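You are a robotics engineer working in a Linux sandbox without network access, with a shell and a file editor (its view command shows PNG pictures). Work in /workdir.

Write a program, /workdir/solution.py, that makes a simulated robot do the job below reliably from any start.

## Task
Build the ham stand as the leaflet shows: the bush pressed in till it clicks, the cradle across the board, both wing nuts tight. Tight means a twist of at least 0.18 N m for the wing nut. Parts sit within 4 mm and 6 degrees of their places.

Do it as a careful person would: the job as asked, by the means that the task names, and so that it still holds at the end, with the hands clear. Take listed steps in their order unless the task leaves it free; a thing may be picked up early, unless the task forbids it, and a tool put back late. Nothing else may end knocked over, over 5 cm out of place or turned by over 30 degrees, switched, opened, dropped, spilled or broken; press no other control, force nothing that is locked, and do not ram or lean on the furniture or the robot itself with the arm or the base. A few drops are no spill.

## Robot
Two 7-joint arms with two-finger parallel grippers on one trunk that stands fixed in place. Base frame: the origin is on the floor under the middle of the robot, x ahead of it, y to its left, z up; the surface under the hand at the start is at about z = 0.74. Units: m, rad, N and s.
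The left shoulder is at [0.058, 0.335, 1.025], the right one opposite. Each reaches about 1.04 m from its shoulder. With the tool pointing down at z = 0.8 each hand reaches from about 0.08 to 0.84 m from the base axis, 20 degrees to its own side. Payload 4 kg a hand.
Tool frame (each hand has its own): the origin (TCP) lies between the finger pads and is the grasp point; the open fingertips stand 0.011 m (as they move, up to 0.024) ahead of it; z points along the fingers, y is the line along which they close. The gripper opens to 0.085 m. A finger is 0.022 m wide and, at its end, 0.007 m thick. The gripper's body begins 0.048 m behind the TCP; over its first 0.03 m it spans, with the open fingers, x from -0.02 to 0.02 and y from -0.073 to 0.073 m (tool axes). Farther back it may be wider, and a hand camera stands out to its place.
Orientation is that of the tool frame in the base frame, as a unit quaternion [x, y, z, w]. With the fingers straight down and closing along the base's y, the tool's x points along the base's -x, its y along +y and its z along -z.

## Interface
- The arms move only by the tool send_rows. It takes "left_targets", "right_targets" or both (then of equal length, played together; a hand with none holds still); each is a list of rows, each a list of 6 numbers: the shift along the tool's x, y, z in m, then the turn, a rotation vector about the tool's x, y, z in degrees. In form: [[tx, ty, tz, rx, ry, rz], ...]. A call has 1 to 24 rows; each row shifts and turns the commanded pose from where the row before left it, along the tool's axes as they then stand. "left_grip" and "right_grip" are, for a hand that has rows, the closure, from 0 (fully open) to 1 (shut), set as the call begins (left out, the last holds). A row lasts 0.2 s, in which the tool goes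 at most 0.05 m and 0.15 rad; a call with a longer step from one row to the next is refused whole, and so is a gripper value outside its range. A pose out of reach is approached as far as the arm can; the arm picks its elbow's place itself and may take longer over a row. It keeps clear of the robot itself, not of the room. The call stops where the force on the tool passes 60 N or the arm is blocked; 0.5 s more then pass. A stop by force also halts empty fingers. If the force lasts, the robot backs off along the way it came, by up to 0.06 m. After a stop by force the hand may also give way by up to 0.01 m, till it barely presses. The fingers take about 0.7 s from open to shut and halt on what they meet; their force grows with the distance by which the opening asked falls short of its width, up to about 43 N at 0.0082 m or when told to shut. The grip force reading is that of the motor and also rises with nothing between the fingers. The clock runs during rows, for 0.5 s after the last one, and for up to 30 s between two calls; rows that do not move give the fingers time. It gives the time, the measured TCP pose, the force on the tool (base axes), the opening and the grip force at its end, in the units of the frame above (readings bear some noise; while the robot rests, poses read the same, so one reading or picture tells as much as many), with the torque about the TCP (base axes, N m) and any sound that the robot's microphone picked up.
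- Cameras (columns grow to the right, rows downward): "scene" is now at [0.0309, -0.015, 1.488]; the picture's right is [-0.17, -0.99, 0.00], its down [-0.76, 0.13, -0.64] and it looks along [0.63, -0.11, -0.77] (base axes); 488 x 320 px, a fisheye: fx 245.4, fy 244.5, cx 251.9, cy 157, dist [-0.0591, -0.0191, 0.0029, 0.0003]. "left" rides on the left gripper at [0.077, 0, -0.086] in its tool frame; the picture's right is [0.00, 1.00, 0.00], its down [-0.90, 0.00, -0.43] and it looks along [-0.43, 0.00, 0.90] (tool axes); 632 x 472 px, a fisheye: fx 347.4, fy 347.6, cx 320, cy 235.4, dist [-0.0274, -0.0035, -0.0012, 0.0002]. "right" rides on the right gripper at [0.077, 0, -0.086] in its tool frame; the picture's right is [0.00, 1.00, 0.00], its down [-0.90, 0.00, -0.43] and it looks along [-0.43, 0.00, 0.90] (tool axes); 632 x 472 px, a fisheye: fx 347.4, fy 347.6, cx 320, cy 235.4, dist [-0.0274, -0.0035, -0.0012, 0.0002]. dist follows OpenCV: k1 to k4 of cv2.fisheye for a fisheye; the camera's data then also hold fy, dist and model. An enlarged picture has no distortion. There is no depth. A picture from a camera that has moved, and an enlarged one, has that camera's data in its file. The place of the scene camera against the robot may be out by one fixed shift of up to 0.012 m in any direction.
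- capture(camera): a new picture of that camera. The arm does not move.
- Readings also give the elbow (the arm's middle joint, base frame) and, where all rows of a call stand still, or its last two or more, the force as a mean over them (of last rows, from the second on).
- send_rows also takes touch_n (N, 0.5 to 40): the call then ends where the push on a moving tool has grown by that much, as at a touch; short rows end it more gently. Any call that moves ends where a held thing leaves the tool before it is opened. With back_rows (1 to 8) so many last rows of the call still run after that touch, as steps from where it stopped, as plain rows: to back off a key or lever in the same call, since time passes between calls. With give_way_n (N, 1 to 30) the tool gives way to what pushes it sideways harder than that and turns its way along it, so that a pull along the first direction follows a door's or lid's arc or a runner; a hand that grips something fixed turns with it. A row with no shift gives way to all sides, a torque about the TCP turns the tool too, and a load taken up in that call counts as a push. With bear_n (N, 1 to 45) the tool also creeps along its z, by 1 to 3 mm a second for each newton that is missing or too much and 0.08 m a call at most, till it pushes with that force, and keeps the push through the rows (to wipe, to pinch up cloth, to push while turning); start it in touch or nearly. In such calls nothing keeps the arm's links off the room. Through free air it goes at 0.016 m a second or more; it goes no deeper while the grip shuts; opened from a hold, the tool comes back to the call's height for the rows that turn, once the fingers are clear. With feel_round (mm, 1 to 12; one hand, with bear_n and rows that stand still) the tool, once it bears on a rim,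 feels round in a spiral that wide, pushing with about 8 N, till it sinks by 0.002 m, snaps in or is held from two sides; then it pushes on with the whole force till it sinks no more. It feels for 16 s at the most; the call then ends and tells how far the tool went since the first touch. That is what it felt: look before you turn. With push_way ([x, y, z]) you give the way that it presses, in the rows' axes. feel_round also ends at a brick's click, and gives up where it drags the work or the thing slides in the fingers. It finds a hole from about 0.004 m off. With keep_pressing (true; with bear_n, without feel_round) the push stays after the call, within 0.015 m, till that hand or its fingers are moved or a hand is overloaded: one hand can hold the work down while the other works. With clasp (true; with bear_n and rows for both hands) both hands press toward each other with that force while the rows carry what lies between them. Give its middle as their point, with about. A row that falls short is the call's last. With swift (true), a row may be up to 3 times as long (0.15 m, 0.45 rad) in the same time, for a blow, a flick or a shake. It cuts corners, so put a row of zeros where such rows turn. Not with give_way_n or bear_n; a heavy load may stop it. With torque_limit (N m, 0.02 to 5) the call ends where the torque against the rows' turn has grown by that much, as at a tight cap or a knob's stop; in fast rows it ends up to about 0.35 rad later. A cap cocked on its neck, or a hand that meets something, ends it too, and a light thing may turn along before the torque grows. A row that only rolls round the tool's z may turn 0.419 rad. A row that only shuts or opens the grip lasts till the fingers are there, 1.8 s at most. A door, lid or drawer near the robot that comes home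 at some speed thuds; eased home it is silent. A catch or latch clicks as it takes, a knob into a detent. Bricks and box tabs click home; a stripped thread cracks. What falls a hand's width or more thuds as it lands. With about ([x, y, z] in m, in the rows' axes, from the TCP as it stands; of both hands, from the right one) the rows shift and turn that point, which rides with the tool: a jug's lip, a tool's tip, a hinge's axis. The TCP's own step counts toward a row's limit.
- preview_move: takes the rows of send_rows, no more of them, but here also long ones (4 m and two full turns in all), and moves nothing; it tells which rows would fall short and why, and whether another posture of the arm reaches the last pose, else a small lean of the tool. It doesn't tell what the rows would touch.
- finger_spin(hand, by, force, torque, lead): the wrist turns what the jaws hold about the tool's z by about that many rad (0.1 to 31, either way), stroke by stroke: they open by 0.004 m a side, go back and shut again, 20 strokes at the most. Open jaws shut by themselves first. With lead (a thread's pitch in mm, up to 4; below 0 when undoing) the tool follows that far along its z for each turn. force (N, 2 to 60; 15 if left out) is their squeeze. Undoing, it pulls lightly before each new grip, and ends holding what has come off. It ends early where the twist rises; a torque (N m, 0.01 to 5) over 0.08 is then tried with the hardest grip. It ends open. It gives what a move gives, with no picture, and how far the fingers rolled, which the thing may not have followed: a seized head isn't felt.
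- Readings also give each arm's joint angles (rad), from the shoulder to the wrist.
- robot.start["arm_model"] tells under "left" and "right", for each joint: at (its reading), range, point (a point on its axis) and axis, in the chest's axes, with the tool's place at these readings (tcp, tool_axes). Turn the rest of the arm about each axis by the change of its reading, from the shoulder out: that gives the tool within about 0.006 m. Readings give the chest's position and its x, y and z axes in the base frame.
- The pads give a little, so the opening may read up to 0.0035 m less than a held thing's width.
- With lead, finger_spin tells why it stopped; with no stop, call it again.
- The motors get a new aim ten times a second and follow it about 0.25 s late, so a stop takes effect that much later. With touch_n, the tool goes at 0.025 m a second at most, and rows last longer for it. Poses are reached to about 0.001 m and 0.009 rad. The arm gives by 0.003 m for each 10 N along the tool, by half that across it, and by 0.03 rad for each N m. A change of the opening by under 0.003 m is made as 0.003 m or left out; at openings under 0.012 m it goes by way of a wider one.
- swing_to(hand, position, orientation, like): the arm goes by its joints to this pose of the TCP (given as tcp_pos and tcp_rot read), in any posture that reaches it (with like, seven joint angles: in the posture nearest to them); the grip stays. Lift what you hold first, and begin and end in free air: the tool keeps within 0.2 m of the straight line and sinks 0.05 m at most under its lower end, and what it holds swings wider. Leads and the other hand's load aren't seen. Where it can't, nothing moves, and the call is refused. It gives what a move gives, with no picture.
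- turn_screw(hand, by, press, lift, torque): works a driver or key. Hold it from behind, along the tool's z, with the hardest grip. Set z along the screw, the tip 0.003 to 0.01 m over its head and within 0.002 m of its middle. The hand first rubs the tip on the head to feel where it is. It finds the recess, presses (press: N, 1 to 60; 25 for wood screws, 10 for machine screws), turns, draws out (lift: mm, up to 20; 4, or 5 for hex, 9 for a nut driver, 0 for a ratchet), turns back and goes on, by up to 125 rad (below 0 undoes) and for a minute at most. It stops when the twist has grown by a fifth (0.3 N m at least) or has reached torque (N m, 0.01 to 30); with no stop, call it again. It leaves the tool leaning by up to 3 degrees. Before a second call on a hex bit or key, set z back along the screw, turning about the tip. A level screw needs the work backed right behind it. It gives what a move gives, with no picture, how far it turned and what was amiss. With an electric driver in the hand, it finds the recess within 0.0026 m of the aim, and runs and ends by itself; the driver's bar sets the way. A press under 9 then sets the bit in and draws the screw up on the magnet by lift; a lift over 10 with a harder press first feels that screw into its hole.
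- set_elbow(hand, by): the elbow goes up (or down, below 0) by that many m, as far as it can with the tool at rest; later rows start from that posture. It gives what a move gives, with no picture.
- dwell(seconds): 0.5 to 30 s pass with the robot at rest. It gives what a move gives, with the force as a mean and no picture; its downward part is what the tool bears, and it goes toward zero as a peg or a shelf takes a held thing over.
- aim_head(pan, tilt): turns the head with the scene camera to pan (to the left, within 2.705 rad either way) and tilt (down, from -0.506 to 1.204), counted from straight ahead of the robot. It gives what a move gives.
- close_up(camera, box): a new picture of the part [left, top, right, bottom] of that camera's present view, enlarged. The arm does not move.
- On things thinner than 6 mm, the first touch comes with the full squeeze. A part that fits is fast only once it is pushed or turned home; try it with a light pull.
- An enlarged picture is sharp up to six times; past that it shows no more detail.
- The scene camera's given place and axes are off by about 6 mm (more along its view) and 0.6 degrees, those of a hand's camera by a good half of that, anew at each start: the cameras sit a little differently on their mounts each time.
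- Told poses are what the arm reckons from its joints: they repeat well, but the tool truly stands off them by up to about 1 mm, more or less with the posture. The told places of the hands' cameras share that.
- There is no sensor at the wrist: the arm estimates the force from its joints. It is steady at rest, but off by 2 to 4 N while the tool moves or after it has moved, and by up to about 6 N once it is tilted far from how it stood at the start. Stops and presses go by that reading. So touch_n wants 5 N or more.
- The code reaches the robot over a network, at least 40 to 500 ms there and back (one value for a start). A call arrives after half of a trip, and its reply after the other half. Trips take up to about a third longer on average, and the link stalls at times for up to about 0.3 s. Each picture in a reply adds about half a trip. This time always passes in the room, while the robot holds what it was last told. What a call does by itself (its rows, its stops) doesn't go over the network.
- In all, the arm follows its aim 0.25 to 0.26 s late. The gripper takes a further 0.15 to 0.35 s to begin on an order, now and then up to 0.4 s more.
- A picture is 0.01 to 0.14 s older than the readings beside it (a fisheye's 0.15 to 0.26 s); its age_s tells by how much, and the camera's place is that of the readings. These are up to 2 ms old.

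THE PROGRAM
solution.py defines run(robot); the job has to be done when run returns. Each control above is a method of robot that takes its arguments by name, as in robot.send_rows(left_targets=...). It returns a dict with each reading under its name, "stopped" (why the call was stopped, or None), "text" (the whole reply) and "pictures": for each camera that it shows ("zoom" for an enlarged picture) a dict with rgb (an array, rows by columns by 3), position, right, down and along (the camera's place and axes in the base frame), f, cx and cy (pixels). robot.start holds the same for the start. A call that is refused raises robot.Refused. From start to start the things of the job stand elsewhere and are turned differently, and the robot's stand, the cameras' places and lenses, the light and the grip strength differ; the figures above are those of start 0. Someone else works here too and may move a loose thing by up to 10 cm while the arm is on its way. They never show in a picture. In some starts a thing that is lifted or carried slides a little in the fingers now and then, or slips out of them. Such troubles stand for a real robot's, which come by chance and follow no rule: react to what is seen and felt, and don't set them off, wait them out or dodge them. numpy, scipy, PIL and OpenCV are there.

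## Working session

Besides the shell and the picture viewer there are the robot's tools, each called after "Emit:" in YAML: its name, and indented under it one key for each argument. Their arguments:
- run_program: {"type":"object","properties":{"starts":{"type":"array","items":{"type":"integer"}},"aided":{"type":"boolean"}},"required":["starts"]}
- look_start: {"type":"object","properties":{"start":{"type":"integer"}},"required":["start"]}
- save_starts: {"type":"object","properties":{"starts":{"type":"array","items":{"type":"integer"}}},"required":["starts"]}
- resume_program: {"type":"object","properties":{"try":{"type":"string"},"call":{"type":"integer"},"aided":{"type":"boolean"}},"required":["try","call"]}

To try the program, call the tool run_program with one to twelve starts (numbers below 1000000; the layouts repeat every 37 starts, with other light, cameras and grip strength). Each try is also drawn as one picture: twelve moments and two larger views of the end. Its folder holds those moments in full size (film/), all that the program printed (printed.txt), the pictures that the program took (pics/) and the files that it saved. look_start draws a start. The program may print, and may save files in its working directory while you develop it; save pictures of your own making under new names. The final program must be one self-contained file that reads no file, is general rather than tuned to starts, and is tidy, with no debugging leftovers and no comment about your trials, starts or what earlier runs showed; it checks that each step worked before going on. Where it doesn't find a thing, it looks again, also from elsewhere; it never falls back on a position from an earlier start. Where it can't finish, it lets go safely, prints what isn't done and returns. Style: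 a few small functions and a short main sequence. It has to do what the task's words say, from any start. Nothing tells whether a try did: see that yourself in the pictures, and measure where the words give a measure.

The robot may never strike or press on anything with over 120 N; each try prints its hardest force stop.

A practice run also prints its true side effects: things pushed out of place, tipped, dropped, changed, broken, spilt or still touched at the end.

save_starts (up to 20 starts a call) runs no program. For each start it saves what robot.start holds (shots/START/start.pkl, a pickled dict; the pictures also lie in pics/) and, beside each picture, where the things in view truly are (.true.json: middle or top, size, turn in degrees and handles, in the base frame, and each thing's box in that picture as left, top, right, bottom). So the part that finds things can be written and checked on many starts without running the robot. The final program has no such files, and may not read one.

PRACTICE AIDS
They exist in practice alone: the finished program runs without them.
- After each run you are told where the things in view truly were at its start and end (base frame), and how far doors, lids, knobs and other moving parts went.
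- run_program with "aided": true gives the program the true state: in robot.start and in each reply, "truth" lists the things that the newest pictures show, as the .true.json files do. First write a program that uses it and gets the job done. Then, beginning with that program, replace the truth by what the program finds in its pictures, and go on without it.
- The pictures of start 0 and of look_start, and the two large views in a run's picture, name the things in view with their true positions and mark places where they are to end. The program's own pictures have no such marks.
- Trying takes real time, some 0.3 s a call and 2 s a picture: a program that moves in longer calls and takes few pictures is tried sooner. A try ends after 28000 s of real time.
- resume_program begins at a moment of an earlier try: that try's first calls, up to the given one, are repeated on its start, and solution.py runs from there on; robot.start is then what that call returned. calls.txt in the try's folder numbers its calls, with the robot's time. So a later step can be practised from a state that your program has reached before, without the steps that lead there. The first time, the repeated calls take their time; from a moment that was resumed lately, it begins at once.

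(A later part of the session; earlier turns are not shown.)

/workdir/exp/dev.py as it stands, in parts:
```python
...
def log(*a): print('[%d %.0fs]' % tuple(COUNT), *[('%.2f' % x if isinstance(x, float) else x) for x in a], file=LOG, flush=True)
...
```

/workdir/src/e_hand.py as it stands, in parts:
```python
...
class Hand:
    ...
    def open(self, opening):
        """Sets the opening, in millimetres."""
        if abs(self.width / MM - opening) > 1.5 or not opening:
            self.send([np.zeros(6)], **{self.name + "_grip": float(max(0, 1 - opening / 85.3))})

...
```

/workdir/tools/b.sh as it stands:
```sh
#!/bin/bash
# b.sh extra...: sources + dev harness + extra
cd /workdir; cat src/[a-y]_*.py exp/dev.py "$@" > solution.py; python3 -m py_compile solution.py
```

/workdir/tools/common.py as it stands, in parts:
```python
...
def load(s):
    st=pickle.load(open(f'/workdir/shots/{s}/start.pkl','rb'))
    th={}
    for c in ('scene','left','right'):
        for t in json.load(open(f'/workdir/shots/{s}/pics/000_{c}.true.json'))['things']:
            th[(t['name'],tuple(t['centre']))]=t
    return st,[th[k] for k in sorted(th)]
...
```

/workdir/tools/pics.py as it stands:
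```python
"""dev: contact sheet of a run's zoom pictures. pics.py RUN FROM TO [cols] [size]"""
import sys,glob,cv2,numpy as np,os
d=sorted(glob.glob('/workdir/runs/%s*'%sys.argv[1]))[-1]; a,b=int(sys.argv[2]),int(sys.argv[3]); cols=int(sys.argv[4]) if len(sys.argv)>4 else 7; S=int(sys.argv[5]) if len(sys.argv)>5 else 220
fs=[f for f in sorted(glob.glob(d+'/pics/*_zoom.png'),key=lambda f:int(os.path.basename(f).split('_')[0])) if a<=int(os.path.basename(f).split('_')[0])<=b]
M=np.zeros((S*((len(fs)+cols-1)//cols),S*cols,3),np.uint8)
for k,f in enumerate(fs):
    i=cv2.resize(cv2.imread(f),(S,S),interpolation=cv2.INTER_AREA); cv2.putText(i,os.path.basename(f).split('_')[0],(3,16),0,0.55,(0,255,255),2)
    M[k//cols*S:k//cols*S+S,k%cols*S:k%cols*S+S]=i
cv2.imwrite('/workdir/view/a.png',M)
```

Emit:
run_program:
  starts: [29,30,31]

```text
start 29: the program ran to its end; ended at 1932 s after 924 calls; force stops 0; side effects: none; picture: runs/061_start29/film.png
truly, at the start (base frame, m): ham stand board middle [0.625, 0.12, 0.753], turned -90.0 degrees; upright middle [0.566, 0.52, 0.752], turned -93.0 degrees; spacer sleeve middle [0.494, 0.376, 0.759], turned -93.0 degrees; upright middle [0.562, 0.434, 0.752], turned -93.0 degrees; spacer sleeve middle [0.624, 0.369, 0.759], turned -93.0 degrees; brace panel middle [0.546, -0.165, 0.758], turned 114.0 degrees; hoof saddle middle [0.667, -0.15, 0.757], turned -90.0 degrees; clamp bar middle [0.666, -0.218, 0.756], turned -90.0 degrees; hip cradle middle [0.666, -0.284, 0.783], turned -90.0 degrees; drip dish middle [0.559, -0.276, 0.754], turned -84.0 degrees; wing nut middle [0.469, -0.173, 0.751], turned -2.0 degrees; wing nut middle [0.463, -0.217, 0.754], turned -90.0 degrees; swivel bush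 middle [0.463, -0.285, 0.755], turned -90.0 degrees; green spares tray middle [0.581, -0.215, 0.751], turned -90.0 degrees; green parts tray middle [0.568, 0.456, 0.746], turned -93.0 degrees
truly, at the end (base frame, m): ham stand board middle [0.625, 0.12, 0.753], turned -90.0 degrees; upright middle [0.583, 0.255, 0.867], turned 89.0 degrees; spacer sleeve middle [0.67, 0.256, 0.948], turned -2.0 degrees; upright middle [0.667, 0.255, 0.867], turned -91.0 degrees; spacer sleeve middle [0.58, 0.255, 0.948], turned -112.0 degrees; brace panel middle [0.625, 0.255, 0.876], turned 90.0 degrees; hoof saddle middle [0.625, 0.254, 0.92], turned -90.0 degrees; clamp bar middle [0.625, 0.255, 0.967], turned -90.0 degrees; hip cradle middle [0.625, -0.005, 0.797], turned -90.0 degrees; drip dish middle [0.624, 0.129, 0.771], turned 90.0 degrees; wing nut middle [0.581, 0.255, 0.981], turned 144.0 degrees; wing nut middle [0.67, 0.256, 0.981], turned -127.0 degrees; swivel bush middle [0.625, -0.005, 0.765], turned -40.0 degrees; green parts tray middle [0.568, 0.456, 0.746], turned -93.0 degrees; green spares tray middle [0.581, -0.216, 0.751], turned -90.0 degrees
The ham stand is built.

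start 30: the program ran to its end; ended at 1668 s after 919 calls; force stops 0; side effects: none; picture: runs/061_start30/film.png
truly, at the start (base frame, m): ham stand board middle [0.575, 0.02, 0.753], turned -90.0 degrees; upright middle [0.51, 0.425, 0.752], turned -85.0 degrees; spacer sleeve middle [0.458, 0.272, 0.759], turned -85.0 degrees; upright middle [0.518, 0.339, 0.752], turned -85.0 degrees; spacer sleeve middle [0.588, 0.283, 0.759], turned -85.0 degrees; brace panel middle [0.494, -0.258, 0.758], turned 106.0 degrees; hoof saddle middle [0.615, -0.248, 0.757], turned -93.0 degrees; clamp bar middle [0.611, -0.316, 0.756], turned -93.0 degrees; hip cradle middle [0.608, -0.382, 0.783], turned -93.0 degrees; drip dish middle [0.489, -0.366, 0.754], turned -3.0 degrees; wing nut middle [0.393, -0.258, 0.751], turned 173.0 degrees; wing nut middle [0.409, -0.305, 0.754], turned -93.0 degrees; swivel bush middle [0.379, -0.373, 0.755], turned 52.0 degrees; green spares tray middle [0.527, -0.31, 0.751], turned -93.0 degrees; green parts tray middle [0.521, 0.362, 0.746], turned -85.0 degrees
truly, at the end (base frame, m): ham stand board middle [0.575, 0.02, 0.753], turned -90.0 degrees; upright middle [0.617, 0.155, 0.867], turned -91.0 degrees; spacer sleeve middle [0.62, 0.156, 0.948], turned 127.0 degrees; upright middle [0.533, 0.155, 0.867], turned 89.0 degrees; spacer sleeve middle [0.53, 0.155, 0.948], turned -76.0 degrees; brace panel middle [0.575, 0.155, 0.876], turned 90.0 degrees; hoof saddle middle [0.575, 0.154, 0.92], turned 90.0 degrees; clamp bar middle [0.575, 0.155, 0.967], turned 90.0 degrees; hip cradle middle [0.575, -0.105, 0.797], turned -90.0 degrees; drip dish middle [0.575, 0.03, 0.771], turned 90.0 degrees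; wing nut middle [0.53, 0.155, 0.981], turned 170.0 degrees; wing nut middle [0.62, 0.155, 0.981], turned 15.0 degrees; swivel bush middle [0.575, -0.105, 0.765], turned 129.0 degrees; green parts tray middle [0.521, 0.362, 0.746], turned -85.0 degrees; green spares tray middle [0.526, -0.31, 0.751], turned -93.0 degrees
Setback: the right arm finds no free way.
The ham stand is built.

start 31: the program ran to its end; ended at 1868 s after 918 calls; force stops 0; side effects: none; picture: runs/061_start31/film.png
truly, at the start (base frame, m): ham stand board middle [0.625, 0.12, 0.753], turned -90.0 degrees; upright middle [0.57, 0.519, 0.752], turned -90.0 degrees; spacer sleeve middle [0.505, 0.371, 0.759], turned -90.0 degrees; upright middle [0.57, 0.433, 0.752], turned -90.0 degrees; spacer sleeve middle [0.635, 0.371, 0.759], turned -90.0 degrees; brace panel middle [0.563, -0.162, 0.758], turned 111.0 degrees; hoof saddle middle [0.683, -0.146, 0.757], turned -90.0 degrees; clamp bar middle [0.683, -0.214, 0.756], turned -90.0 degrees; hip cradle middle [0.683, -0.28, 0.783], turned -90.0 degrees; drip dish middle [0.563, -0.27, 0.754], turned 0.0 degrees; wing nut middle [0.489, -0.292, 0.751], turned -169.0 degrees; wing nut middle [0.473, -0.188, 0.751], turned 175.0 degrees; swivel bush middle [0.457, -0.239, 0.755], turned -119.0 degrees; green spares tray middle [0.598, -0.212, 0.751], turned -90.0 degrees; green parts tray middle [0.575, 0.455, 0.746], turned -90.0 degrees
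truly, at the end (base frame, m): ham stand board middle [0.625, 0.12, 0.753], turned -90.0 degrees; upright middle [0.667, 0.255, 0.867], turned -91.0 degrees; spacer sleeve middle [0.581, 0.254, 0.948], turned -86.0 degrees; upright middle [0.584, 0.255, 0.867], turned 89.0 degrees; brace panel middle [0.625, 0.255, 0.876], turned 90.0 degrees; hoof saddle middle [0.625, 0.254, 0.92], turned -89.0 degrees; clamp bar middle [0.625, 0.255, 0.967], turned -90.0 degrees; hip cradle middle [0.625, -0.006, 0.797], turned -90.0 degrees; drip dish middle [0.625, 0.131, 0.771], turned -90.0 degrees; wing nut middle [0.67, 0.255, 0.981], turned 139.0 degrees; wing nut middle [0.581, 0.255, 0.981], turned 176.0 degrees; swivel bush middle [0.625, -0.005, 0.765], turned 33.0 degrees; green parts tray middle [0.575, 0.455, 0.746], turned -90.0 degrees; green spares tray middle [0.598, -0.212, 0.751], turned -90.0 degrees
The ham stand is built.
```

```bash
cd /workdir; cmp solution.py final_061.py && echo same; python3 - <<'E'
import glob,os,cv2,numpy as np
rows=[]
for run in ('054_start26','061_start31'):
    fs=sorted(glob.glob('/workdir/runs/%s/pics/*_zoom.png'%run),key=lambda f:int(os.path.basename(f).split('_')[0]))[-44:-24]
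    ims=[cv2.resize(cv2.imread(f),(150,150),interpolation=cv2.INTER_AREA) for f in fs]
    rows+=[np.hstack(ims[:10]),np.hstack(ims[10:])]
cv2.imwrite('/workdir/view/a.png',np.vstack(rows))
E
```

```text
same
```

View /workdir/view/a.png

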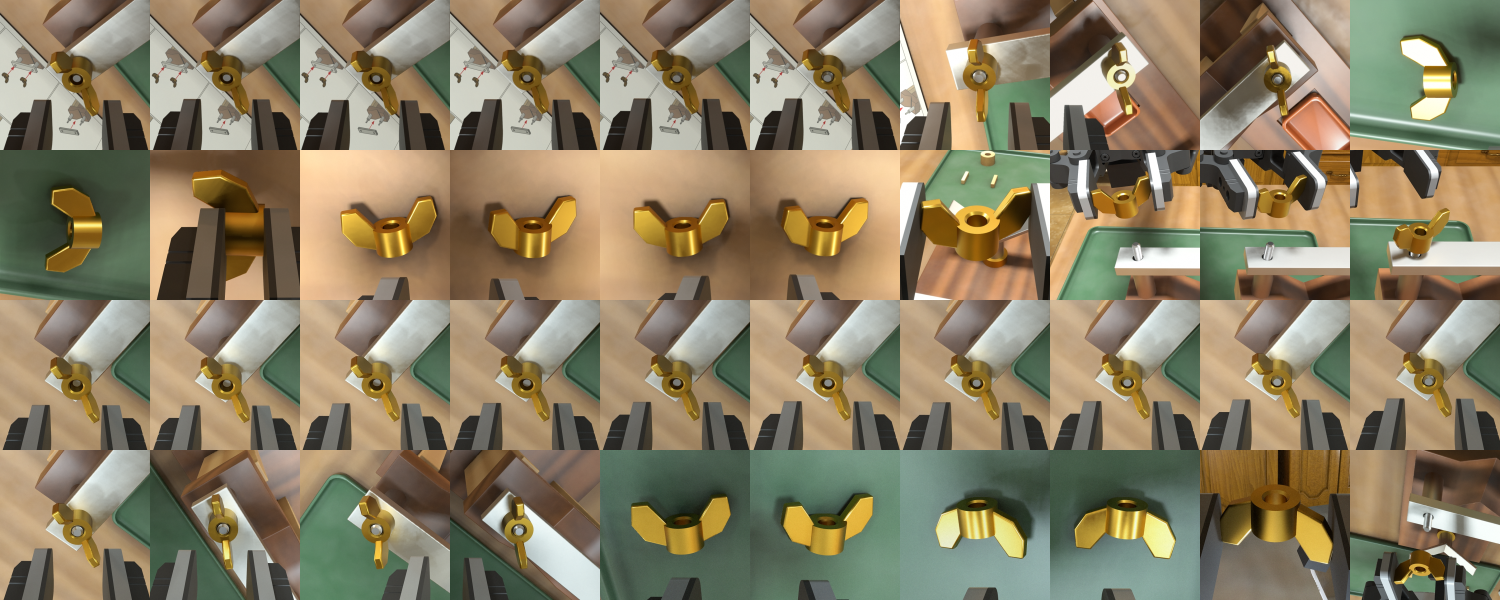

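```bash
cd /workdir; python3 - <<'E'
import glob,os,cv2,numpy as np
rows=[]
for run in ('054_start26','061_start31'):
    fs=sorted(glob.glob('/workdir/runs/%s/pics/*_zoom.png'%run),key=lambda f:int(os.path.basename(f).split('_')[0]))[-74:-54]
    ims=[cv2.resize(cv2.imread(f),(150,150),interpolation=cv2.INTER_AREA) for f in fs]
    rows+=[np.hstack(ims[:10]),np.hstack(ims[10:])]
cv2.imwrite('/workdir/view/a.png',np.vstack(rows))
E
```

```text
(no output)
```

View /workdir/view/a.png

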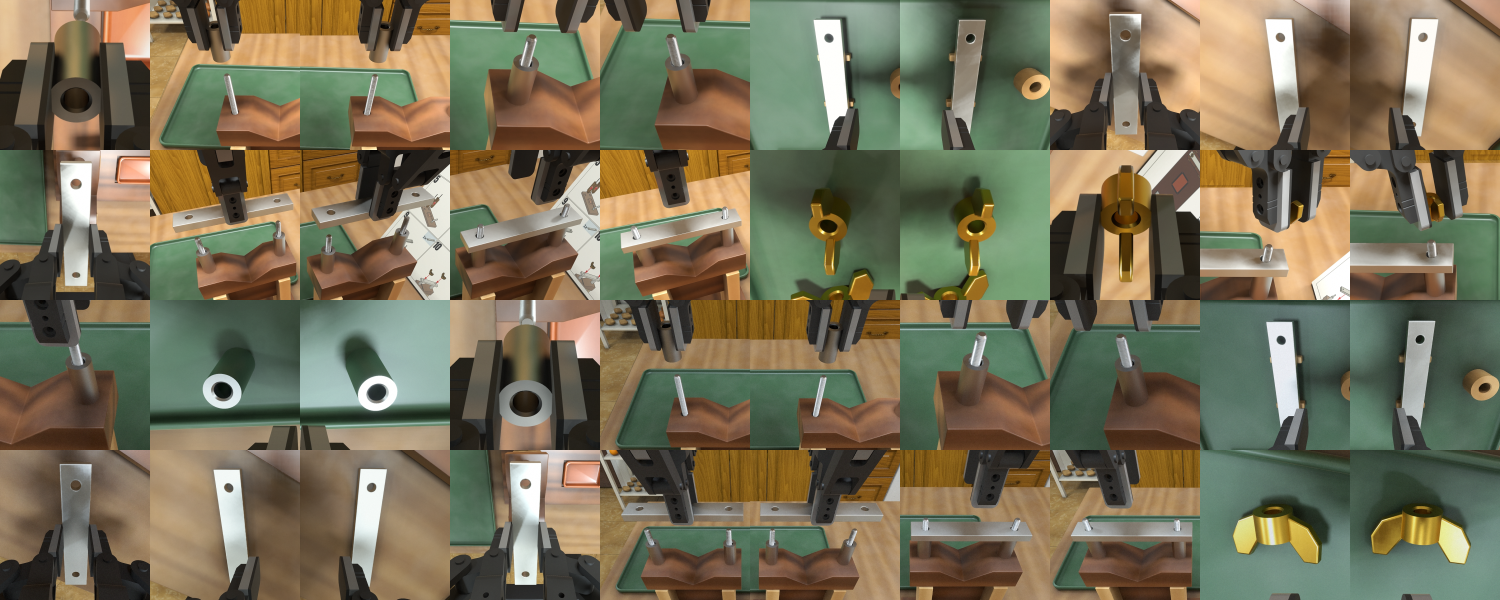

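Emit:
run_program:
  starts: [32,33,34]

```text
start 32: the program ran to its end; ended at 1725 s after 890 calls; force stops 0; side effects: none; picture: runs/062_start32/film.png
truly, at the start (base frame, m): ham stand board middle [0.575, 0.17, 0.753], turned -90.0 degrees; upright middle [0.51, 0.58, 0.752], turned -88.0 degrees; spacer sleeve middle [0.451, 0.43, 0.759], turned -88.0 degrees; upright middle [0.513, 0.495, 0.752], turned -88.0 degrees; spacer sleeve middle [0.581, 0.435, 0.759], turned -88.0 degrees; brace panel middle [0.505, -0.11, 0.758], turned 123.0 degrees; hoof saddle middle [0.625, -0.094, 0.757], turned -90.0 degrees; clamp bar middle [0.625, -0.162, 0.756], turned -90.0 degrees; hip cradle middle [0.649, -0.224, 0.782], turned -61.0 degrees; drip dish middle [0.505, -0.218, 0.754], turned 0.0 degrees; wing nut middle [0.422, -0.092, 0.754], turned -90.0 degrees; wing nut middle [0.422, -0.162, 0.754], turned -90.0 degrees; swivel bush middle [0.422, -0.23, 0.755], turned -90.0 degrees; green spares tray middle [0.54, -0.16, 0.751], turned -90.0 degrees; green parts tray middle [0.517, 0.517, 0.746], turned -88.0 degrees
truly, at the end (base frame, m): ham stand board middle [0.575, 0.17, 0.753], turned -90.0 degrees; upright middle [0.617, 0.305, 0.867], turned -92.0 degrees; spacer sleeve middle [0.619, 0.305, 0.948], turned 20.0 degrees; upright middle [0.533, 0.305, 0.867], turned 89.0 degrees; spacer sleeve middle [0.53, 0.304, 0.948], turned -112.0 degrees; brace panel middle [0.575, 0.305, 0.876], turned 90.0 degrees; hoof saddle middle [0.575, 0.304, 0.92], turned -89.0 degrees; clamp bar middle [0.575, 0.305, 0.967], turned -89.0 degrees; hip cradle middle [0.575, 0.045, 0.797], turned -90.0 degrees; drip dish middle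 [0.576, 0.18, 0.771], turned -90.0 degrees; wing nut middle [0.531, 0.305, 0.981], turned 37.0 degrees; wing nut middle [0.62, 0.305, 0.981], turned -132.0 degrees; swivel bush middle [0.575, 0.045, 0.765], turned -93.0 degrees; green parts tray middle [0.517, 0.517, 0.746], turned -88.0 degrees
The ham stand is built.

start 33: the program ran to its end; ended at 1687 s after 952 calls; force stops 0; side effects: none; picture: runs/062_start33/film.png
truly, at the start (base frame, m): ham stand board middle [0.575, 0.12, 0.753], turned -90.0 degrees; upright middle [0.52, 0.519, 0.752], turned -90.0 degrees; spacer sleeve middle [0.455, 0.371, 0.759], turned -90.0 degrees; upright middle [0.52, 0.433, 0.752], turned -90.0 degrees; spacer sleeve middle [0.585, 0.371, 0.759], turned -90.0 degrees; brace panel middle [0.506, -0.16, 0.758], turned 109.0 degrees; hoof saddle middle [0.627, -0.155, 0.757], turned -95.0 degrees; clamp bar middle [0.621, -0.223, 0.756], turned -95.0 degrees; hip cradle middle [0.615, -0.289, 0.783], turned -95.0 degrees; drip dish middle [0.496, -0.268, 0.754], turned -5.0 degrees; wing nut middle [0.426, -0.134, 0.754], turned -95.0 degrees; wing nut middle [0.409, -0.188, 0.751], turned -167.0 degrees; swivel bush middle [0.413, -0.272, 0.755], turned -95.0 degrees; green spares tray middle [0.537, -0.213, 0.751], turned -95.0 degrees
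truly, at the end (base frame, m): ham stand board middle [0.575, 0.12, 0.753], turned -90.0 degrees; upright middle [0.533, 0.255, 0.867], turned 89.0 degrees; spacer sleeve middle [0.53, 0.255, 0.948], turned -177.0 degrees; upright middle [0.617, 0.255, 0.867], turned -91.0 degrees; spacer sleeve middle [0.62, 0.256, 0.948], turned -113.0 degrees; brace panel middle [0.575, 0.255, 0.876], turned 90.0 degrees; hoof saddle middle [0.575, 0.254, 0.92], turned -89.0 degrees; clamp bar middle [0.575, 0.254, 0.967], turned -89.0 degrees; hip cradle middle [0.575, -0.005, 0.797], turned -91.0 degrees; drip dish middle [0.576, 0.129, 0.771], turned -90.0 degrees; wing nut middle [0.62, 0.255, 0.981], turned -33.0 degrees; wing nut middle [0.531, 0.255, 0.981], turned 174.0 degrees; swivel bush middle [0.575, -0.005, 0.765], turned -100.0 degrees; green parts tray middle [0.525, 0.455, 0.746], turned -90.0 degrees; green spares tray middle [0.536, -0.213, 0.751], turned -95.0 degrees
The ham stand is built.

start 34: the program ran to its end; ended at 1162 s after 532 calls; force stops 0; side effects: none; picture: runs/062_start34/film.png
truly, at the start (base frame, m): ham stand board middle [0.675, 0.07, 0.753], turned -90.0 degrees; upright middle [0.609, 0.471, 0.752], turned -88.0 degrees; spacer sleeve middle [0.549, 0.321, 0.759], turned -88.0 degrees; upright middle [0.612, 0.385, 0.752], turned -88.0 degrees; spacer sleeve middle [0.679, 0.326, 0.759], turned -88.0 degrees; brace panel middle [0.59, -0.215, 0.758], turned 89.0 degrees; hoof saddle middle [0.71, -0.199, 0.757], turned -90.0 degrees; clamp bar middle [0.71, -0.267, 0.756], turned -90.0 degrees; hip cradle middle [0.665, -0.367, 0.763], turned 9.0 degrees; drip dish middle [0.588, -0.323, 0.754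], turned -1.0 degrees; wing nut middle [0.516, -0.188, 0.751], turned 117.0 degrees; wing nut middle [0.492, -0.248, 0.751], turned 12.0 degrees; swivel bush middle [0.488, -0.353, 0.755], turned -128.0 degrees; green spares tray middle [0.625, -0.265, 0.751], turned -90.0 degrees; green parts tray middle [0.616, 0.408, 0.746], turned -88.0 degrees
truly, at the end (base frame, m): ham stand board middle [0.672, 0.071, 0.753], turned -89.0 degrees; upright middle [0.712, 0.207, 0.867], turned -89.0 degrees; spacer sleeve middle [0.549, 0.321, 0.759], turned -88.0 degrees; upright middle [0.528, 0.03, 0.768], turned 102.0 degrees; spacer sleeve middle [0.679, 0.326, 0.759], turned -88.0 degrees; brace panel middle [0.59, -0.215, 0.758], turned -101.0 degrees; hoof saddle middle [0.71, -0.199, 0.757], turned -90.0 degrees; clamp bar middle [0.71, -0.267, 0.756], turned -90.0 degrees; hip cradle middle [0.674, -0.054, 0.797], turned -89.0 degrees; drip dish middle [0.673, 0.08, 0.771], turned -89.0 degrees; wing nut middle [0.516, -0.188, 0.751], turned 117.0 degrees; wing nut middle [0.492, -0.248, 0.751], turned 12.0 degrees; swivel bush middle [0.674, -0.054, 0.765], turned 16.0 degrees; green parts tray middle [0.616, 0.408, 0.746], turned -88.0 degrees; green spares tray middle [0.625, -0.265, 0.751], turned -90.0 degrees
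Setback: the left arm was held up.
Setback: the left arm was held up.
Setback: no hand gets at the upright.
Setback: no hand gets at the upright.
Setback: no hand gets at the upright.
Setback: no hand gets at the upright.
Setback: no hand gets at the upright.
Setback: no hand gets at the upright.
Setback: no hand gets at the upright.
Setback: no hand gets at the upright.
Setback: no hand gets at the upright.
Setback: no hand gets at the upright.
Not done: upright, brace, saddle, sleeve, sleeve, bar, wing nut, wing nut.
```

```bash
cd /workdir; awk '$2>640' runs/062_start34/calls.txt | awk '{printf "%s:%s:%s  ", $1,$2,$4} END{print ""}' | cut -c1-5000; cat > tools/map.py <<'E'
"""dev: map.py RUN FROM_CALL TO_CALL: which picture belongs to which call"""
import glob,json,os,sys
d=sorted(glob.glob('/workdir/runs/%s*'%sys.argv[1]))[-1]
fs=sorted(glob.glob(d+'/pics/*_zoom.json'),key=lambda f:int(os.path.basename(f).split('_')[0]))
cs=[l.split() for l in open(d+'/calls.txt') if 'close_up' in l]
for f,c in zip(fs,cs):
    if int(sys.argv[2])<=int(c[0])<=int(sys.argv[3]): j=json.load(open(f)); print('pic',os.path.basename(f).split('_')[0],'call',c[0],c[1],j['position'],j['along'])
E
python3 tools/map.py 062_start34 340 540
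```

```text
341:641.1:dwell  342:641.3:close_up  343:643.5:send_rows  344:644.7:dwell  345:644.9:close_up  346:651.1:swing_to  347:652.4:send_rows  348:657.7:swing_to  349:664.3:swing_to  350:667.6:swing_to  351:668.8:send_rows  352:670.0:dwell  353:670.2:close_up  354:671.6:send_rows  355:672.8:dwell  356:673.0:close_up  357:679.6:send_rows  358:682.4:send_rows  359:684.4:send_rows  360:685.7:send_rows  361:688.3:send_rows  362:695.3:swing_to  363:697.8:send_rows  364:699.0:dwell  365:699.2:close_up  366:700.9:send_rows  367:702.4:send_rows  368:703.7:send_rows  369:705.2:send_rows  370:706.9:send_rows  371:708.2:send_rows  372:715.3:swing_to  373:718.0:send_rows  374:719.1:send_rows  375:720.4:dwell  376:720.5:close_up  377:722.1:send_rows  378:723.3:dwell  379:723.5:close_up  380:725.8:send_rows  381:728.7:send_rows  382:730.2:send_rows  383:731.5:send_rows  384:732.9:send_rows  385:740.9:swing_to  386:742.4:send_rows  387:743.4:send_rows  388:745.8:send_rows  389:746.6:send_rows  390:747.8:send_rows  391:751.0:send_rows  392:752.3:send_rows  393:753.8:send_rows  394:756.5:send_rows  395:760.4:swing_to  396:763.6:swing_to  397:764.9:send_rows  398:766.1:dwell  399:766.4:close_up  400:768.2:send_rows  401:769.4:dwell  402:769.6:close_up  403:777.1:swing_to  404:778.3:dwell  405:778.5:close_up  406:789.1:dwell  407:789.4:close_up  408:794.2:dwell  409:794.7:close_up  410:798.0:send_rows  411:799.1:dwell  412:799.4:close_up  413:809.9:dwell  414:810.1:close_up  415:816.2:send_rows  416:817.4:dwell  417:817.6:close_up  418:831.5:swing_to  419:833.0:send_rows  420:836.6:swing_to  421:837.8:dwell  422:838.0:close_up  423:848.8:dwell  424:849.1:close_up  425:853.9:dwell  426:854.1:close_up  427:858.9:dwell  428:859.1:close_up  429:866.1:swing_to  430:869.6:swing_to  431:870.8:dwell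  432:871.0:close_up  433:883.7:dwell  434:883.9:close_up  435:891.5:swing_to  436:894.0:send_rows  437:895.2:dwell  438:895.4:close_up  439:906.3:dwell  440:906.5:close_up  441:912.0:send_rows  442:913.2:dwell  443:913.4:close_up  444:923.9:dwell  445:924.1:close_up  446:929.1:dwell  447:929.3:close_up  448:937.6:swing_to  449:938.8:dwell  450:939.0:close_up  451:950.4:dwell  452:950.6:close_up  453:955.7:dwell  454:955.9:close_up  455:961.0:dwell  456:961.1:close_up  457:967.5:send_rows  458:968.7:dwell  459:968.9:close_up  460:981.8:dwell  461:982.0:close_up  462:984.7:send_rows  463:985.9:dwell  464:986.1:close_up  465:992.7:send_rows  466:995.6:swing_to  467:1003.0:swing_to  468:1005.0:send_rows  469:1006.2:dwell  470:1006.5:close_up  471:1008.6:send_rows  472:1009.8:dwell  473:1010.0:close_up  474:1025.4:swing_to  475:1026.8:send_rows  476:1028.0:dwell  477:1028.2:close_up  478:1030.0:send_rows  479:1031.2:dwell  480:1031.4:close_up  481:1042.8:swing_to  482:1044.1:send_rows  483:1045.3:dwell  484:1045.5:close_up  485:1047.3:send_rows  486:1048.5:dwell  487:1048.7:close_up  488:1057.0:send_rows  489:1058.5:send_rows  490:1059.7:dwell  491:1059.9:close_up  492:1061.9:send_rows  493:1063.1:dwell  494:1063.3:close_up  495:1071.9:send_rows  496:1073.2:send_rows  497:1074.4:dwell  498:1074.6:close_up  499:1076.6:send_rows  500:1077.8:dwell  501:1078.0:close_up  502:1090.8:send_rows  503:1092.9:send_rows  504:1094.1:dwell  505:1094.3:close_up  506:1096.3:send_rows  507:1097.5:dwell  508:1097.7:close_up  509:1107.1:send_rows  510:1108.6:send_rows  511:1109.8:dwell  512:1110.0:close_up  513:1112.2:send_rows  514:1113.5:dwell  515:1113.7:close_up  516:1121.1:send_rows  517:1122.6:send_rows  518:1123.8:dwell  519:1124.0:close_up  520:1126.0:send_rows  521:1127.2:dwell  522:1127.5:close_up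  523:1136.2:send_rows  524:1138.4:send_rows  525:1139.6:dwell  526:1139.8:close_up  527:1141.8:send_rows  528:1143.0:dwell  529:1143.2:close_up  530:1151.6:send_rows  531:1156.7:swing_to  532:1162.0:swing_to  
pic 385 call 342 641.3 [0.6607, -0.0167, 0.8992] [0.001, 0.9836, -0.1801]
pic 389 call 345 644.9 [0.7427, -0.0232, 0.927] [0.0001, 0.9832, -0.1824]
pic 397 call 353 670.2 [0.7078, 0.3562, 0.8895] [-0.6468, -0.026, -0.7622]
pic 400 call 356 673.0 [0.706, 0.4253, 0.8885] [-0.6534, -0.0182, -0.7567]
pic 410 call 365 699.2 [0.5251, 0.0369, 0.9747] [0.0008, -0.7621, -0.6476]
pic 422 call 376 720.5 [0.3508, 0.0032, 0.8814] [0.9432, 0.0029, -0.3323]
pic 425 call 379 723.5 [0.3508, -0.0844, 0.881] [0.9431, 0.0029, -0.3324]
pic 446 call 399 766.4 [0.5312, -0.1749, 1.0485] [-0.3157, 0.868, -0.3834]
pic 449 call 402 769.6 [0.6479, -0.1327, 1.0477] [-0.3221, 0.8687, -0.3764]
pic 452 call 405 778.5 [0.5236, 0.0302, 1.0701] [-0.2142, -0.0354, -0.9762]
pic 454 call 407 789.4 [0.5236, 0.0302, 1.0702] [-0.2141, -0.0353, -0.9762]
pic 456 call 409 794.7 [0.5236, 0.0302, 1.0702] [-0.2141, -0.0353, -0.9762]
pic 460 call 412 799.4 [0.5243, 0.0693, 1.0702] [-0.2141, -0.0353, -0.9762]
pic 462 call 414 810.1 [0.5243, 0.0693, 1.0701] [-0.2142, -0.0354, -0.9762]
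pic 465 call 417 817.6 [0.5243, -0.1295, 1.071] [-0.1857, 0.1046, -0.977]
pic 470 call 422 838.0 [0.6941, 0.0691, 1.0701] [-0.2002, -0.0763, -0.9767]
pic 473 call 424 849.1 [0.6941, 0.0691, 1.07] [-0.2004, -0.0762, -0.9767]
pic 475 call 426 854.1 [0.6941, 0.0691, 1.07] [-0.2003, -0.0762, -0.9767]
pic 477 call 428 859.1 [0.6941, 0.0691, 1.07] [-0.2003, -0.0762, -0.9767]
pic 481 call 432 871.0 [0.633, -0.1411, 1.0637] [-0.0072, -0.0022, -1.0]
pic 483 call 434 883.9 [0.633, -0.1411, 1.0637] [-0.0073, -0.0023, -1.0]
pic 488 call 438 895.4 [0.5252, 0.2691, 1.0705] [-0.0327, -0.2163, -0.9758]
pic 490 call 440 906.5 [0.5252, 0.2691, 1.0704] [-0.0329, -0.2162, -0.9758]
pic 493 call 443 913.4 [0.6104, 0.2541, 1.0807] [-0.0416, -0.2168, -0.9754]
pic 495 call 445 924.1 [0.6104, 0.2541, 1.0807] [-0.0417, -0.2168, -0.9754]
pic 497 call 447 929.3 [0.6104, 0.2541, 1.0807] [-0.0418, -0.2168, -0.9754]
pic 500 call 450 939.0 [0.6944, 0.2696, 1.0701] [-0.1877, -0.1096, -0.9761]
pic 503 call 452 950.6 [0.6944, 0.2696, 1.0701] [-0.1877, -0.1096, -0.9761]
pic 505 call 454 955.9 [0.6944, 0.2696, 1.0701] [-0.1877, -0.1096, -0.9761]
pic 507 call 456 961.1 [0.6944, 0.2696, 1.0701] [-0.1877, -0.1096, -0.9761]
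pic 510 call 459 968.9 [0.803, 0.0571, 1.0639] [-0.0069, 0.0001, -1.0]
pic 512 call 461 982.0 [0.803, 0.0571, 1.0638] [-0.007, 0.0002, -1.0]
pic 515 call 464 986.1 [0.7905, 0.1322, 1.0736] [-0.0142, -0.0001, -0.9999]
pic 522 call 470 1006.5 [0.7179, 0.0588, 0.8968] [0.9099, 0.1645, -0.3808]
pic 525 call 473 1010.0 [0.7403, -0.0602, 0.8992] [0.9086, 0.1579, -0.3865]
pic 529 call 477 1028.2 [0.7243, -0.0092, 0.8992] [0.7973, 0.4624, -0.3879]
pic 532 call 480 1031.4 [0.7845, -0.1149, 0.8977] [0.803, 0.4608, -0.3781]
pic 536 call 484 1045.5 [0.7221, 0.0633, 0.8963] [0.9097, 0.1614, -0.3828]
pic 539 call 487 1048.7 [0.7439, -0.0569, 0.8966] [0.9095, 0.1609, -0.3832]
pic 544 call 491 1059.9 [0.732, -0.009, 0.8904] [0.8025, 0.4604, -0.3794]
pic 547 call 494 1063.3 [0.7937, -0.1163, 0.8891] [0.7992, 0.4651, -0.3807]
pic 551 call 498 1074.6 [0.7048, -0.1111, 0.9179] [0.605, 0.7234, -0.3327]
pic 554 call 501 1078.0 [0.8202, -0.209, 0.9167] [0.6066, 0.7226, -0.3315]
pic 558 call 505 1094.3 [0.7027, -0.0263, 0.917] [0.6035, 0.7207, -0.3412]
pic 561 call 508 1097.7 [0.8165, -0.1247, 0.9153] [0.6073, 0.7226, -0.3302]
pic 565 call 512 1110.0 [0.6639, 0.0588, 0.9165] [0.8176, 0.4684, -0.3349]
pic 569 call 515 1113.7 [0.7421, -0.0741, 0.9162] [0.8157, 0.4717, -0.3349]
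pic 573 call 519 1124.0 [0.6663, 0.0587, 0.9152] [0.8159, 0.4716, -0.3346]
pic 576 call 522 1127.5 [0.7431, -0.0736, 0.9144] [0.8159, 0.4743, -0.3307]
pic 580 call 526 1139.8 [0.7033, -0.0268, 0.9131] [0.6075, 0.7214, -0.3325]
pic 583 call 529 1143.2 [0.8173, -0.1248, 0.9137] [0.6075, 0.7214, -0.3325]
```

View /workdir/runs/062_start34/film.png

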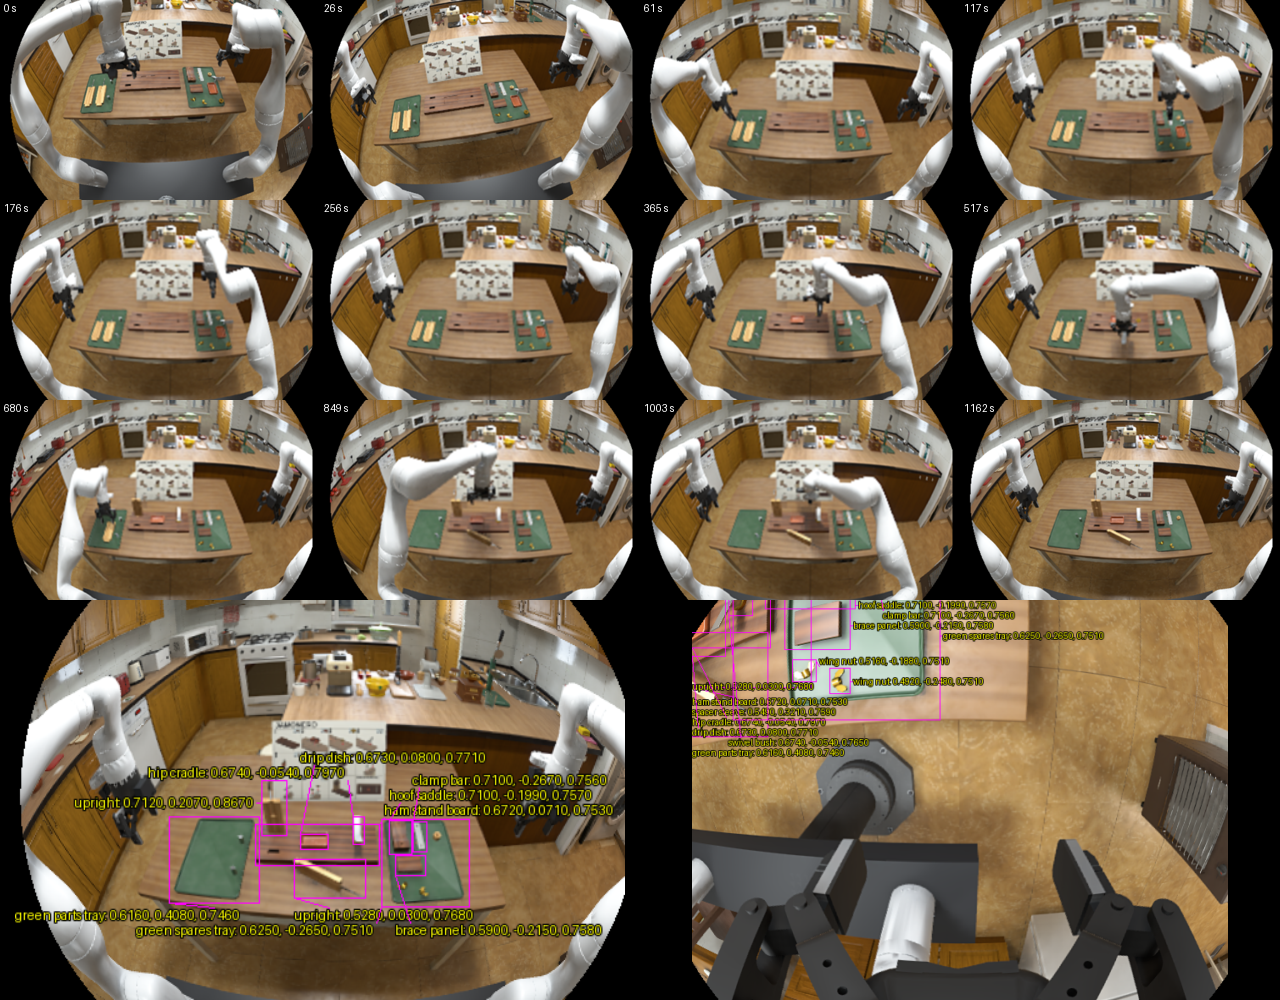

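```bash
cd /workdir; python3 tools/pics.py 062_start34 395 545 8 190
```

```text
(no output)
```

View /workdir/view/a.png

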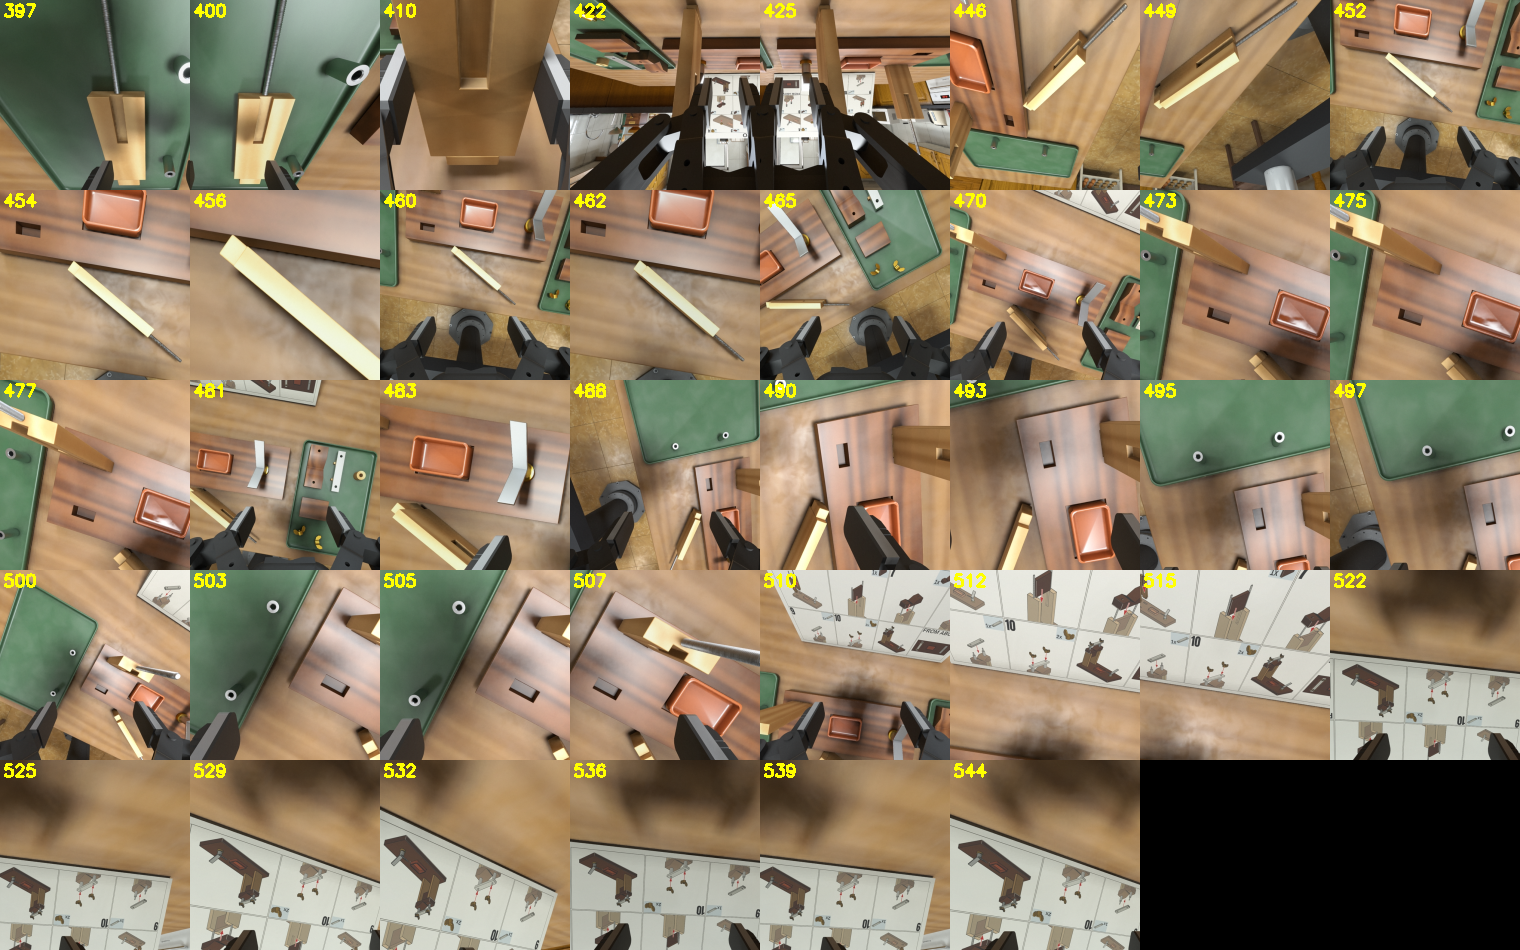

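```bash
cd /workdir; cat > exp/now.py <<'E'
def run(robot):
    r = robot.dwell(seconds=0.5)
    p = robot.capture(camera='scene')
    r['truth'] = p.get('truth')
    pickle.dump(r, open('now.pkl', 'wb'))
    log('\n'.join(l for l in robot.start['text'].splitlines() if not l.startswith(('right', 'chest', 'head')))[:1500])
    for t in p.get('truth') or []:
        if t['name'] in ('upright', 'ham stand board'): log(t['name'], t['centre'], t['yaw'], t['tilt'])
E
tools/b.sh exp/now.py
```

```text
(no output)
```

Emit:
save_starts:
  starts: [29,30,31,32,33,34]

```text
shots/29: start.pkl, pics/000_scene.true.json, pics/000_right.true.json, pics/000_left.true.json
shots/30: start.pkl, pics/000_scene.true.json, pics/000_right.true.json, pics/000_left.true.json
shots/31: start.pkl, pics/000_scene.true.json, pics/000_right.true.json, pics/000_left.true.json
shots/32: start.pkl, pics/000_scene.true.json, pics/000_right.true.json, pics/000_left.true.json
shots/33: start.pkl, pics/000_scene.true.json, pics/000_right.true.json, pics/000_left.true.json
shots/34: start.pkl, pics/000_scene.true.json, pics/000_right.true.json, pics/000_left.true.json
```

Emit:
resume_program:
  try: "062_start34"
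  call: 379
  aided: true

```text
start 34: the program ran to its end; ended at 725 s after 2 calls; force stops 0; side effects: none; picture: runs/064_start34/film.png
truly, at the start (base frame, m): ham stand board middle [0.675, 0.07, 0.753], turned -90.0 degrees; upright middle [0.609, 0.471, 0.752], turned -88.0 degrees; spacer sleeve middle [0.549, 0.321, 0.759], turned -88.0 degrees; upright middle [0.612, 0.385, 0.752], turned -88.0 degrees; spacer sleeve middle [0.679, 0.326, 0.759], turned -88.0 degrees; brace panel middle [0.59, -0.215, 0.758], turned 89.0 degrees; hoof saddle middle [0.71, -0.199, 0.757], turned -90.0 degrees; clamp bar middle [0.71, -0.267, 0.756], turned -90.0 degrees; hip cradle middle [0.665, -0.367, 0.763], turned 9.0 degrees; drip dish middle [0.588, -0.323, 0.754], turned -1.0 degrees; wing nut middle [0.516, -0.188, 0.751], turned 117.0 degrees; wing nut middle [0.492, -0.248, 0.751], turned 12.0 degrees; swivel bush middle [0.488, -0.353, 0.755], turned -128.0 degrees; green spares tray middle [0.625, -0.265, 0.751], turned -90.0 degrees; green parts tray middle [0.616, 0.408, 0.746], turned -88.0 degrees
truly, at the end (base frame, m): ham stand board middle [0.675, 0.07, 0.753], turned -90.0 degrees; upright middle [0.717, 0.204, 0.867], turned -90.0 degrees; spacer sleeve middle [0.549, 0.321, 0.759], turned -88.0 degrees; upright middle [0.525, -0.042, 0.856], turned 180.0 degrees; spacer sleeve middle [0.679, 0.326, 0.759], turned -88.0 degrees; brace panel middle [0.59, -0.215, 0.758], turned -108.0 degrees; hoof saddle middle [0.71, -0.199, 0.757], turned -90.0 degrees; clamp bar middle [0.71, -0.267, 0.756], turned -90.0 degrees; hip cradle middle [0.675, -0.055, 0.797], turned -90.0 degrees; drip dish middle [0.676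, 0.079, 0.771], turned -90.0 degrees; wing nut middle [0.516, -0.188, 0.751], turned 117.0 degrees; wing nut middle [0.492, -0.248, 0.751], turned 12.0 degrees; swivel bush middle [0.675, -0.055, 0.765], turned 15.0 degrees; green spares tray middle [0.625, -0.265, 0.751], turned -90.0 degrees
```

Emit:
resume_program:
  try: "062_start34"
  call: 384
  aided: true

```text
start 34: the program ran to its end; ended at 735 s after 2 calls; force stops 0; side effects: ham cheek1 is still touched; picture: runs/065_start34/film.png
truly, at the start (base frame, m): ham stand board middle [0.675, 0.07, 0.753], turned -90.0 degrees; upright middle [0.609, 0.471, 0.752], turned -88.0 degrees; spacer sleeve middle [0.549, 0.321, 0.759], turned -88.0 degrees; upright middle [0.612, 0.385, 0.752], turned -88.0 degrees; spacer sleeve middle [0.679, 0.326, 0.759], turned -88.0 degrees; brace panel middle [0.59, -0.215, 0.758], turned 89.0 degrees; hoof saddle middle [0.71, -0.199, 0.757], turned -90.0 degrees; clamp bar middle [0.71, -0.267, 0.756], turned -90.0 degrees; hip cradle middle [0.665, -0.367, 0.763], turned 9.0 degrees; drip dish middle [0.588, -0.323, 0.754], turned -1.0 degrees; wing nut middle [0.516, -0.188, 0.751], turned 117.0 degrees; wing nut middle [0.492, -0.248, 0.751], turned 12.0 degrees; swivel bush middle [0.488, -0.353, 0.755], turned -128.0 degrees; green spares tray middle [0.625, -0.265, 0.751], turned -90.0 degrees; green parts tray middle [0.616, 0.408, 0.746], turned -88.0 degrees
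truly, at the end (base frame, m): ham stand board middle [0.675, 0.07, 0.753], turned -90.0 degrees; upright middle [0.717, 0.204, 0.867], turned -90.0 degrees; spacer sleeve middle [0.549, 0.321, 0.759], turned -88.0 degrees; upright middle [0.49, -0.041, 0.927], turned -180.0 degrees; spacer sleeve middle [0.679, 0.326, 0.759], turned -88.0 degrees; brace panel middle [0.59, -0.215, 0.758], turned -101.0 degrees; hoof saddle middle [0.71, -0.199, 0.757], turned -90.0 degrees; clamp bar middle [0.71, -0.267, 0.756], turned -90.0 degrees; hip cradle middle [0.675, -0.055, 0.797], turned -90.0 degrees; drip dish middle [0.676, 0.079, 0.771], turned -90.0 degrees; wing nut middle [0.516, -0.188, 0.751], turned 117.0 degrees; wing nut middle [0.492, -0.248, 0.751], turned 12.0 degrees; swivel bush middle [0.675, -0.055, 0.765], turned 15.0 degrees; green spares tray middle [0.625, -0.265, 0.751], turned -90.0 degrees
```

Emit:
resume_program:
  try: "062_start34"
  call: 385
  aided: true

```text
start 34: the program ran to its end; ended at 743 s after 2 calls; force stops 0; side effects: ham cheek1 is still touched; picture: runs/066_start34/film.png
truly, at the start (base frame, m): ham stand board middle [0.675, 0.07, 0.753], turned -90.0 degrees; upright middle [0.609, 0.471, 0.752], turned -88.0 degrees; spacer sleeve middle [0.549, 0.321, 0.759], turned -88.0 degrees; upright middle [0.612, 0.385, 0.752], turned -88.0 degrees; spacer sleeve middle [0.679, 0.326, 0.759], turned -88.0 degrees; brace panel middle [0.59, -0.215, 0.758], turned 89.0 degrees; hoof saddle middle [0.71, -0.199, 0.757], turned -90.0 degrees; clamp bar middle [0.71, -0.267, 0.756], turned -90.0 degrees; hip cradle middle [0.665, -0.367, 0.763], turned 9.0 degrees; drip dish middle [0.588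, -0.323, 0.754], turned -1.0 degrees; wing nut middle [0.516, -0.188, 0.751], turned 117.0 degrees; wing nut middle [0.492, -0.248, 0.751], turned 12.0 degrees; swivel bush middle [0.488, -0.353, 0.755], turned -128.0 degrees; green spares tray middle [0.625, -0.265, 0.751], turned -90.0 degrees; green parts tray middle [0.616, 0.408, 0.746], turned -88.0 degrees
truly, at the end (base frame, m): ham stand board middle [0.675, 0.07, 0.753], turned -90.0 degrees; upright middle [0.717, 0.204, 0.867], turned -90.0 degrees; spacer sleeve middle [0.549, 0.321, 0.759], turned -88.0 degrees; upright middle [0.633, 0.205, 1.021], turned 90.0 degrees; spacer sleeve middle [0.679, 0.326, 0.759], turned -88.0 degrees; brace panel middle [0.59, -0.215, 0.758], turned -101.0 degrees; hoof saddle middle [0.71, -0.199, 0.757], turned -90.0 degrees; clamp bar middle [0.71, -0.267, 0.756], turned -90.0 degrees; hip cradle middle [0.675, -0.055, 0.797], turned -90.0 degrees; drip dish middle [0.676, 0.079, 0.771], turned -90.0 degrees; wing nut middle [0.516, -0.188, 0.751], turned 117.0 degrees; wing nut middle [0.492, -0.248, 0.751], turned 12.0 degrees; swivel bush middle [0.675, -0.055, 0.765], turned 15.0 degrees; green parts tray middle [0.616, 0.408, 0.746], turned -88.0 degrees; green spares tray middle [0.625, -0.265, 0.751], turned -90.0 degrees; ham stand leaflet middle [0.991, 0.043, 0.873], turned -89.0 degrees
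```

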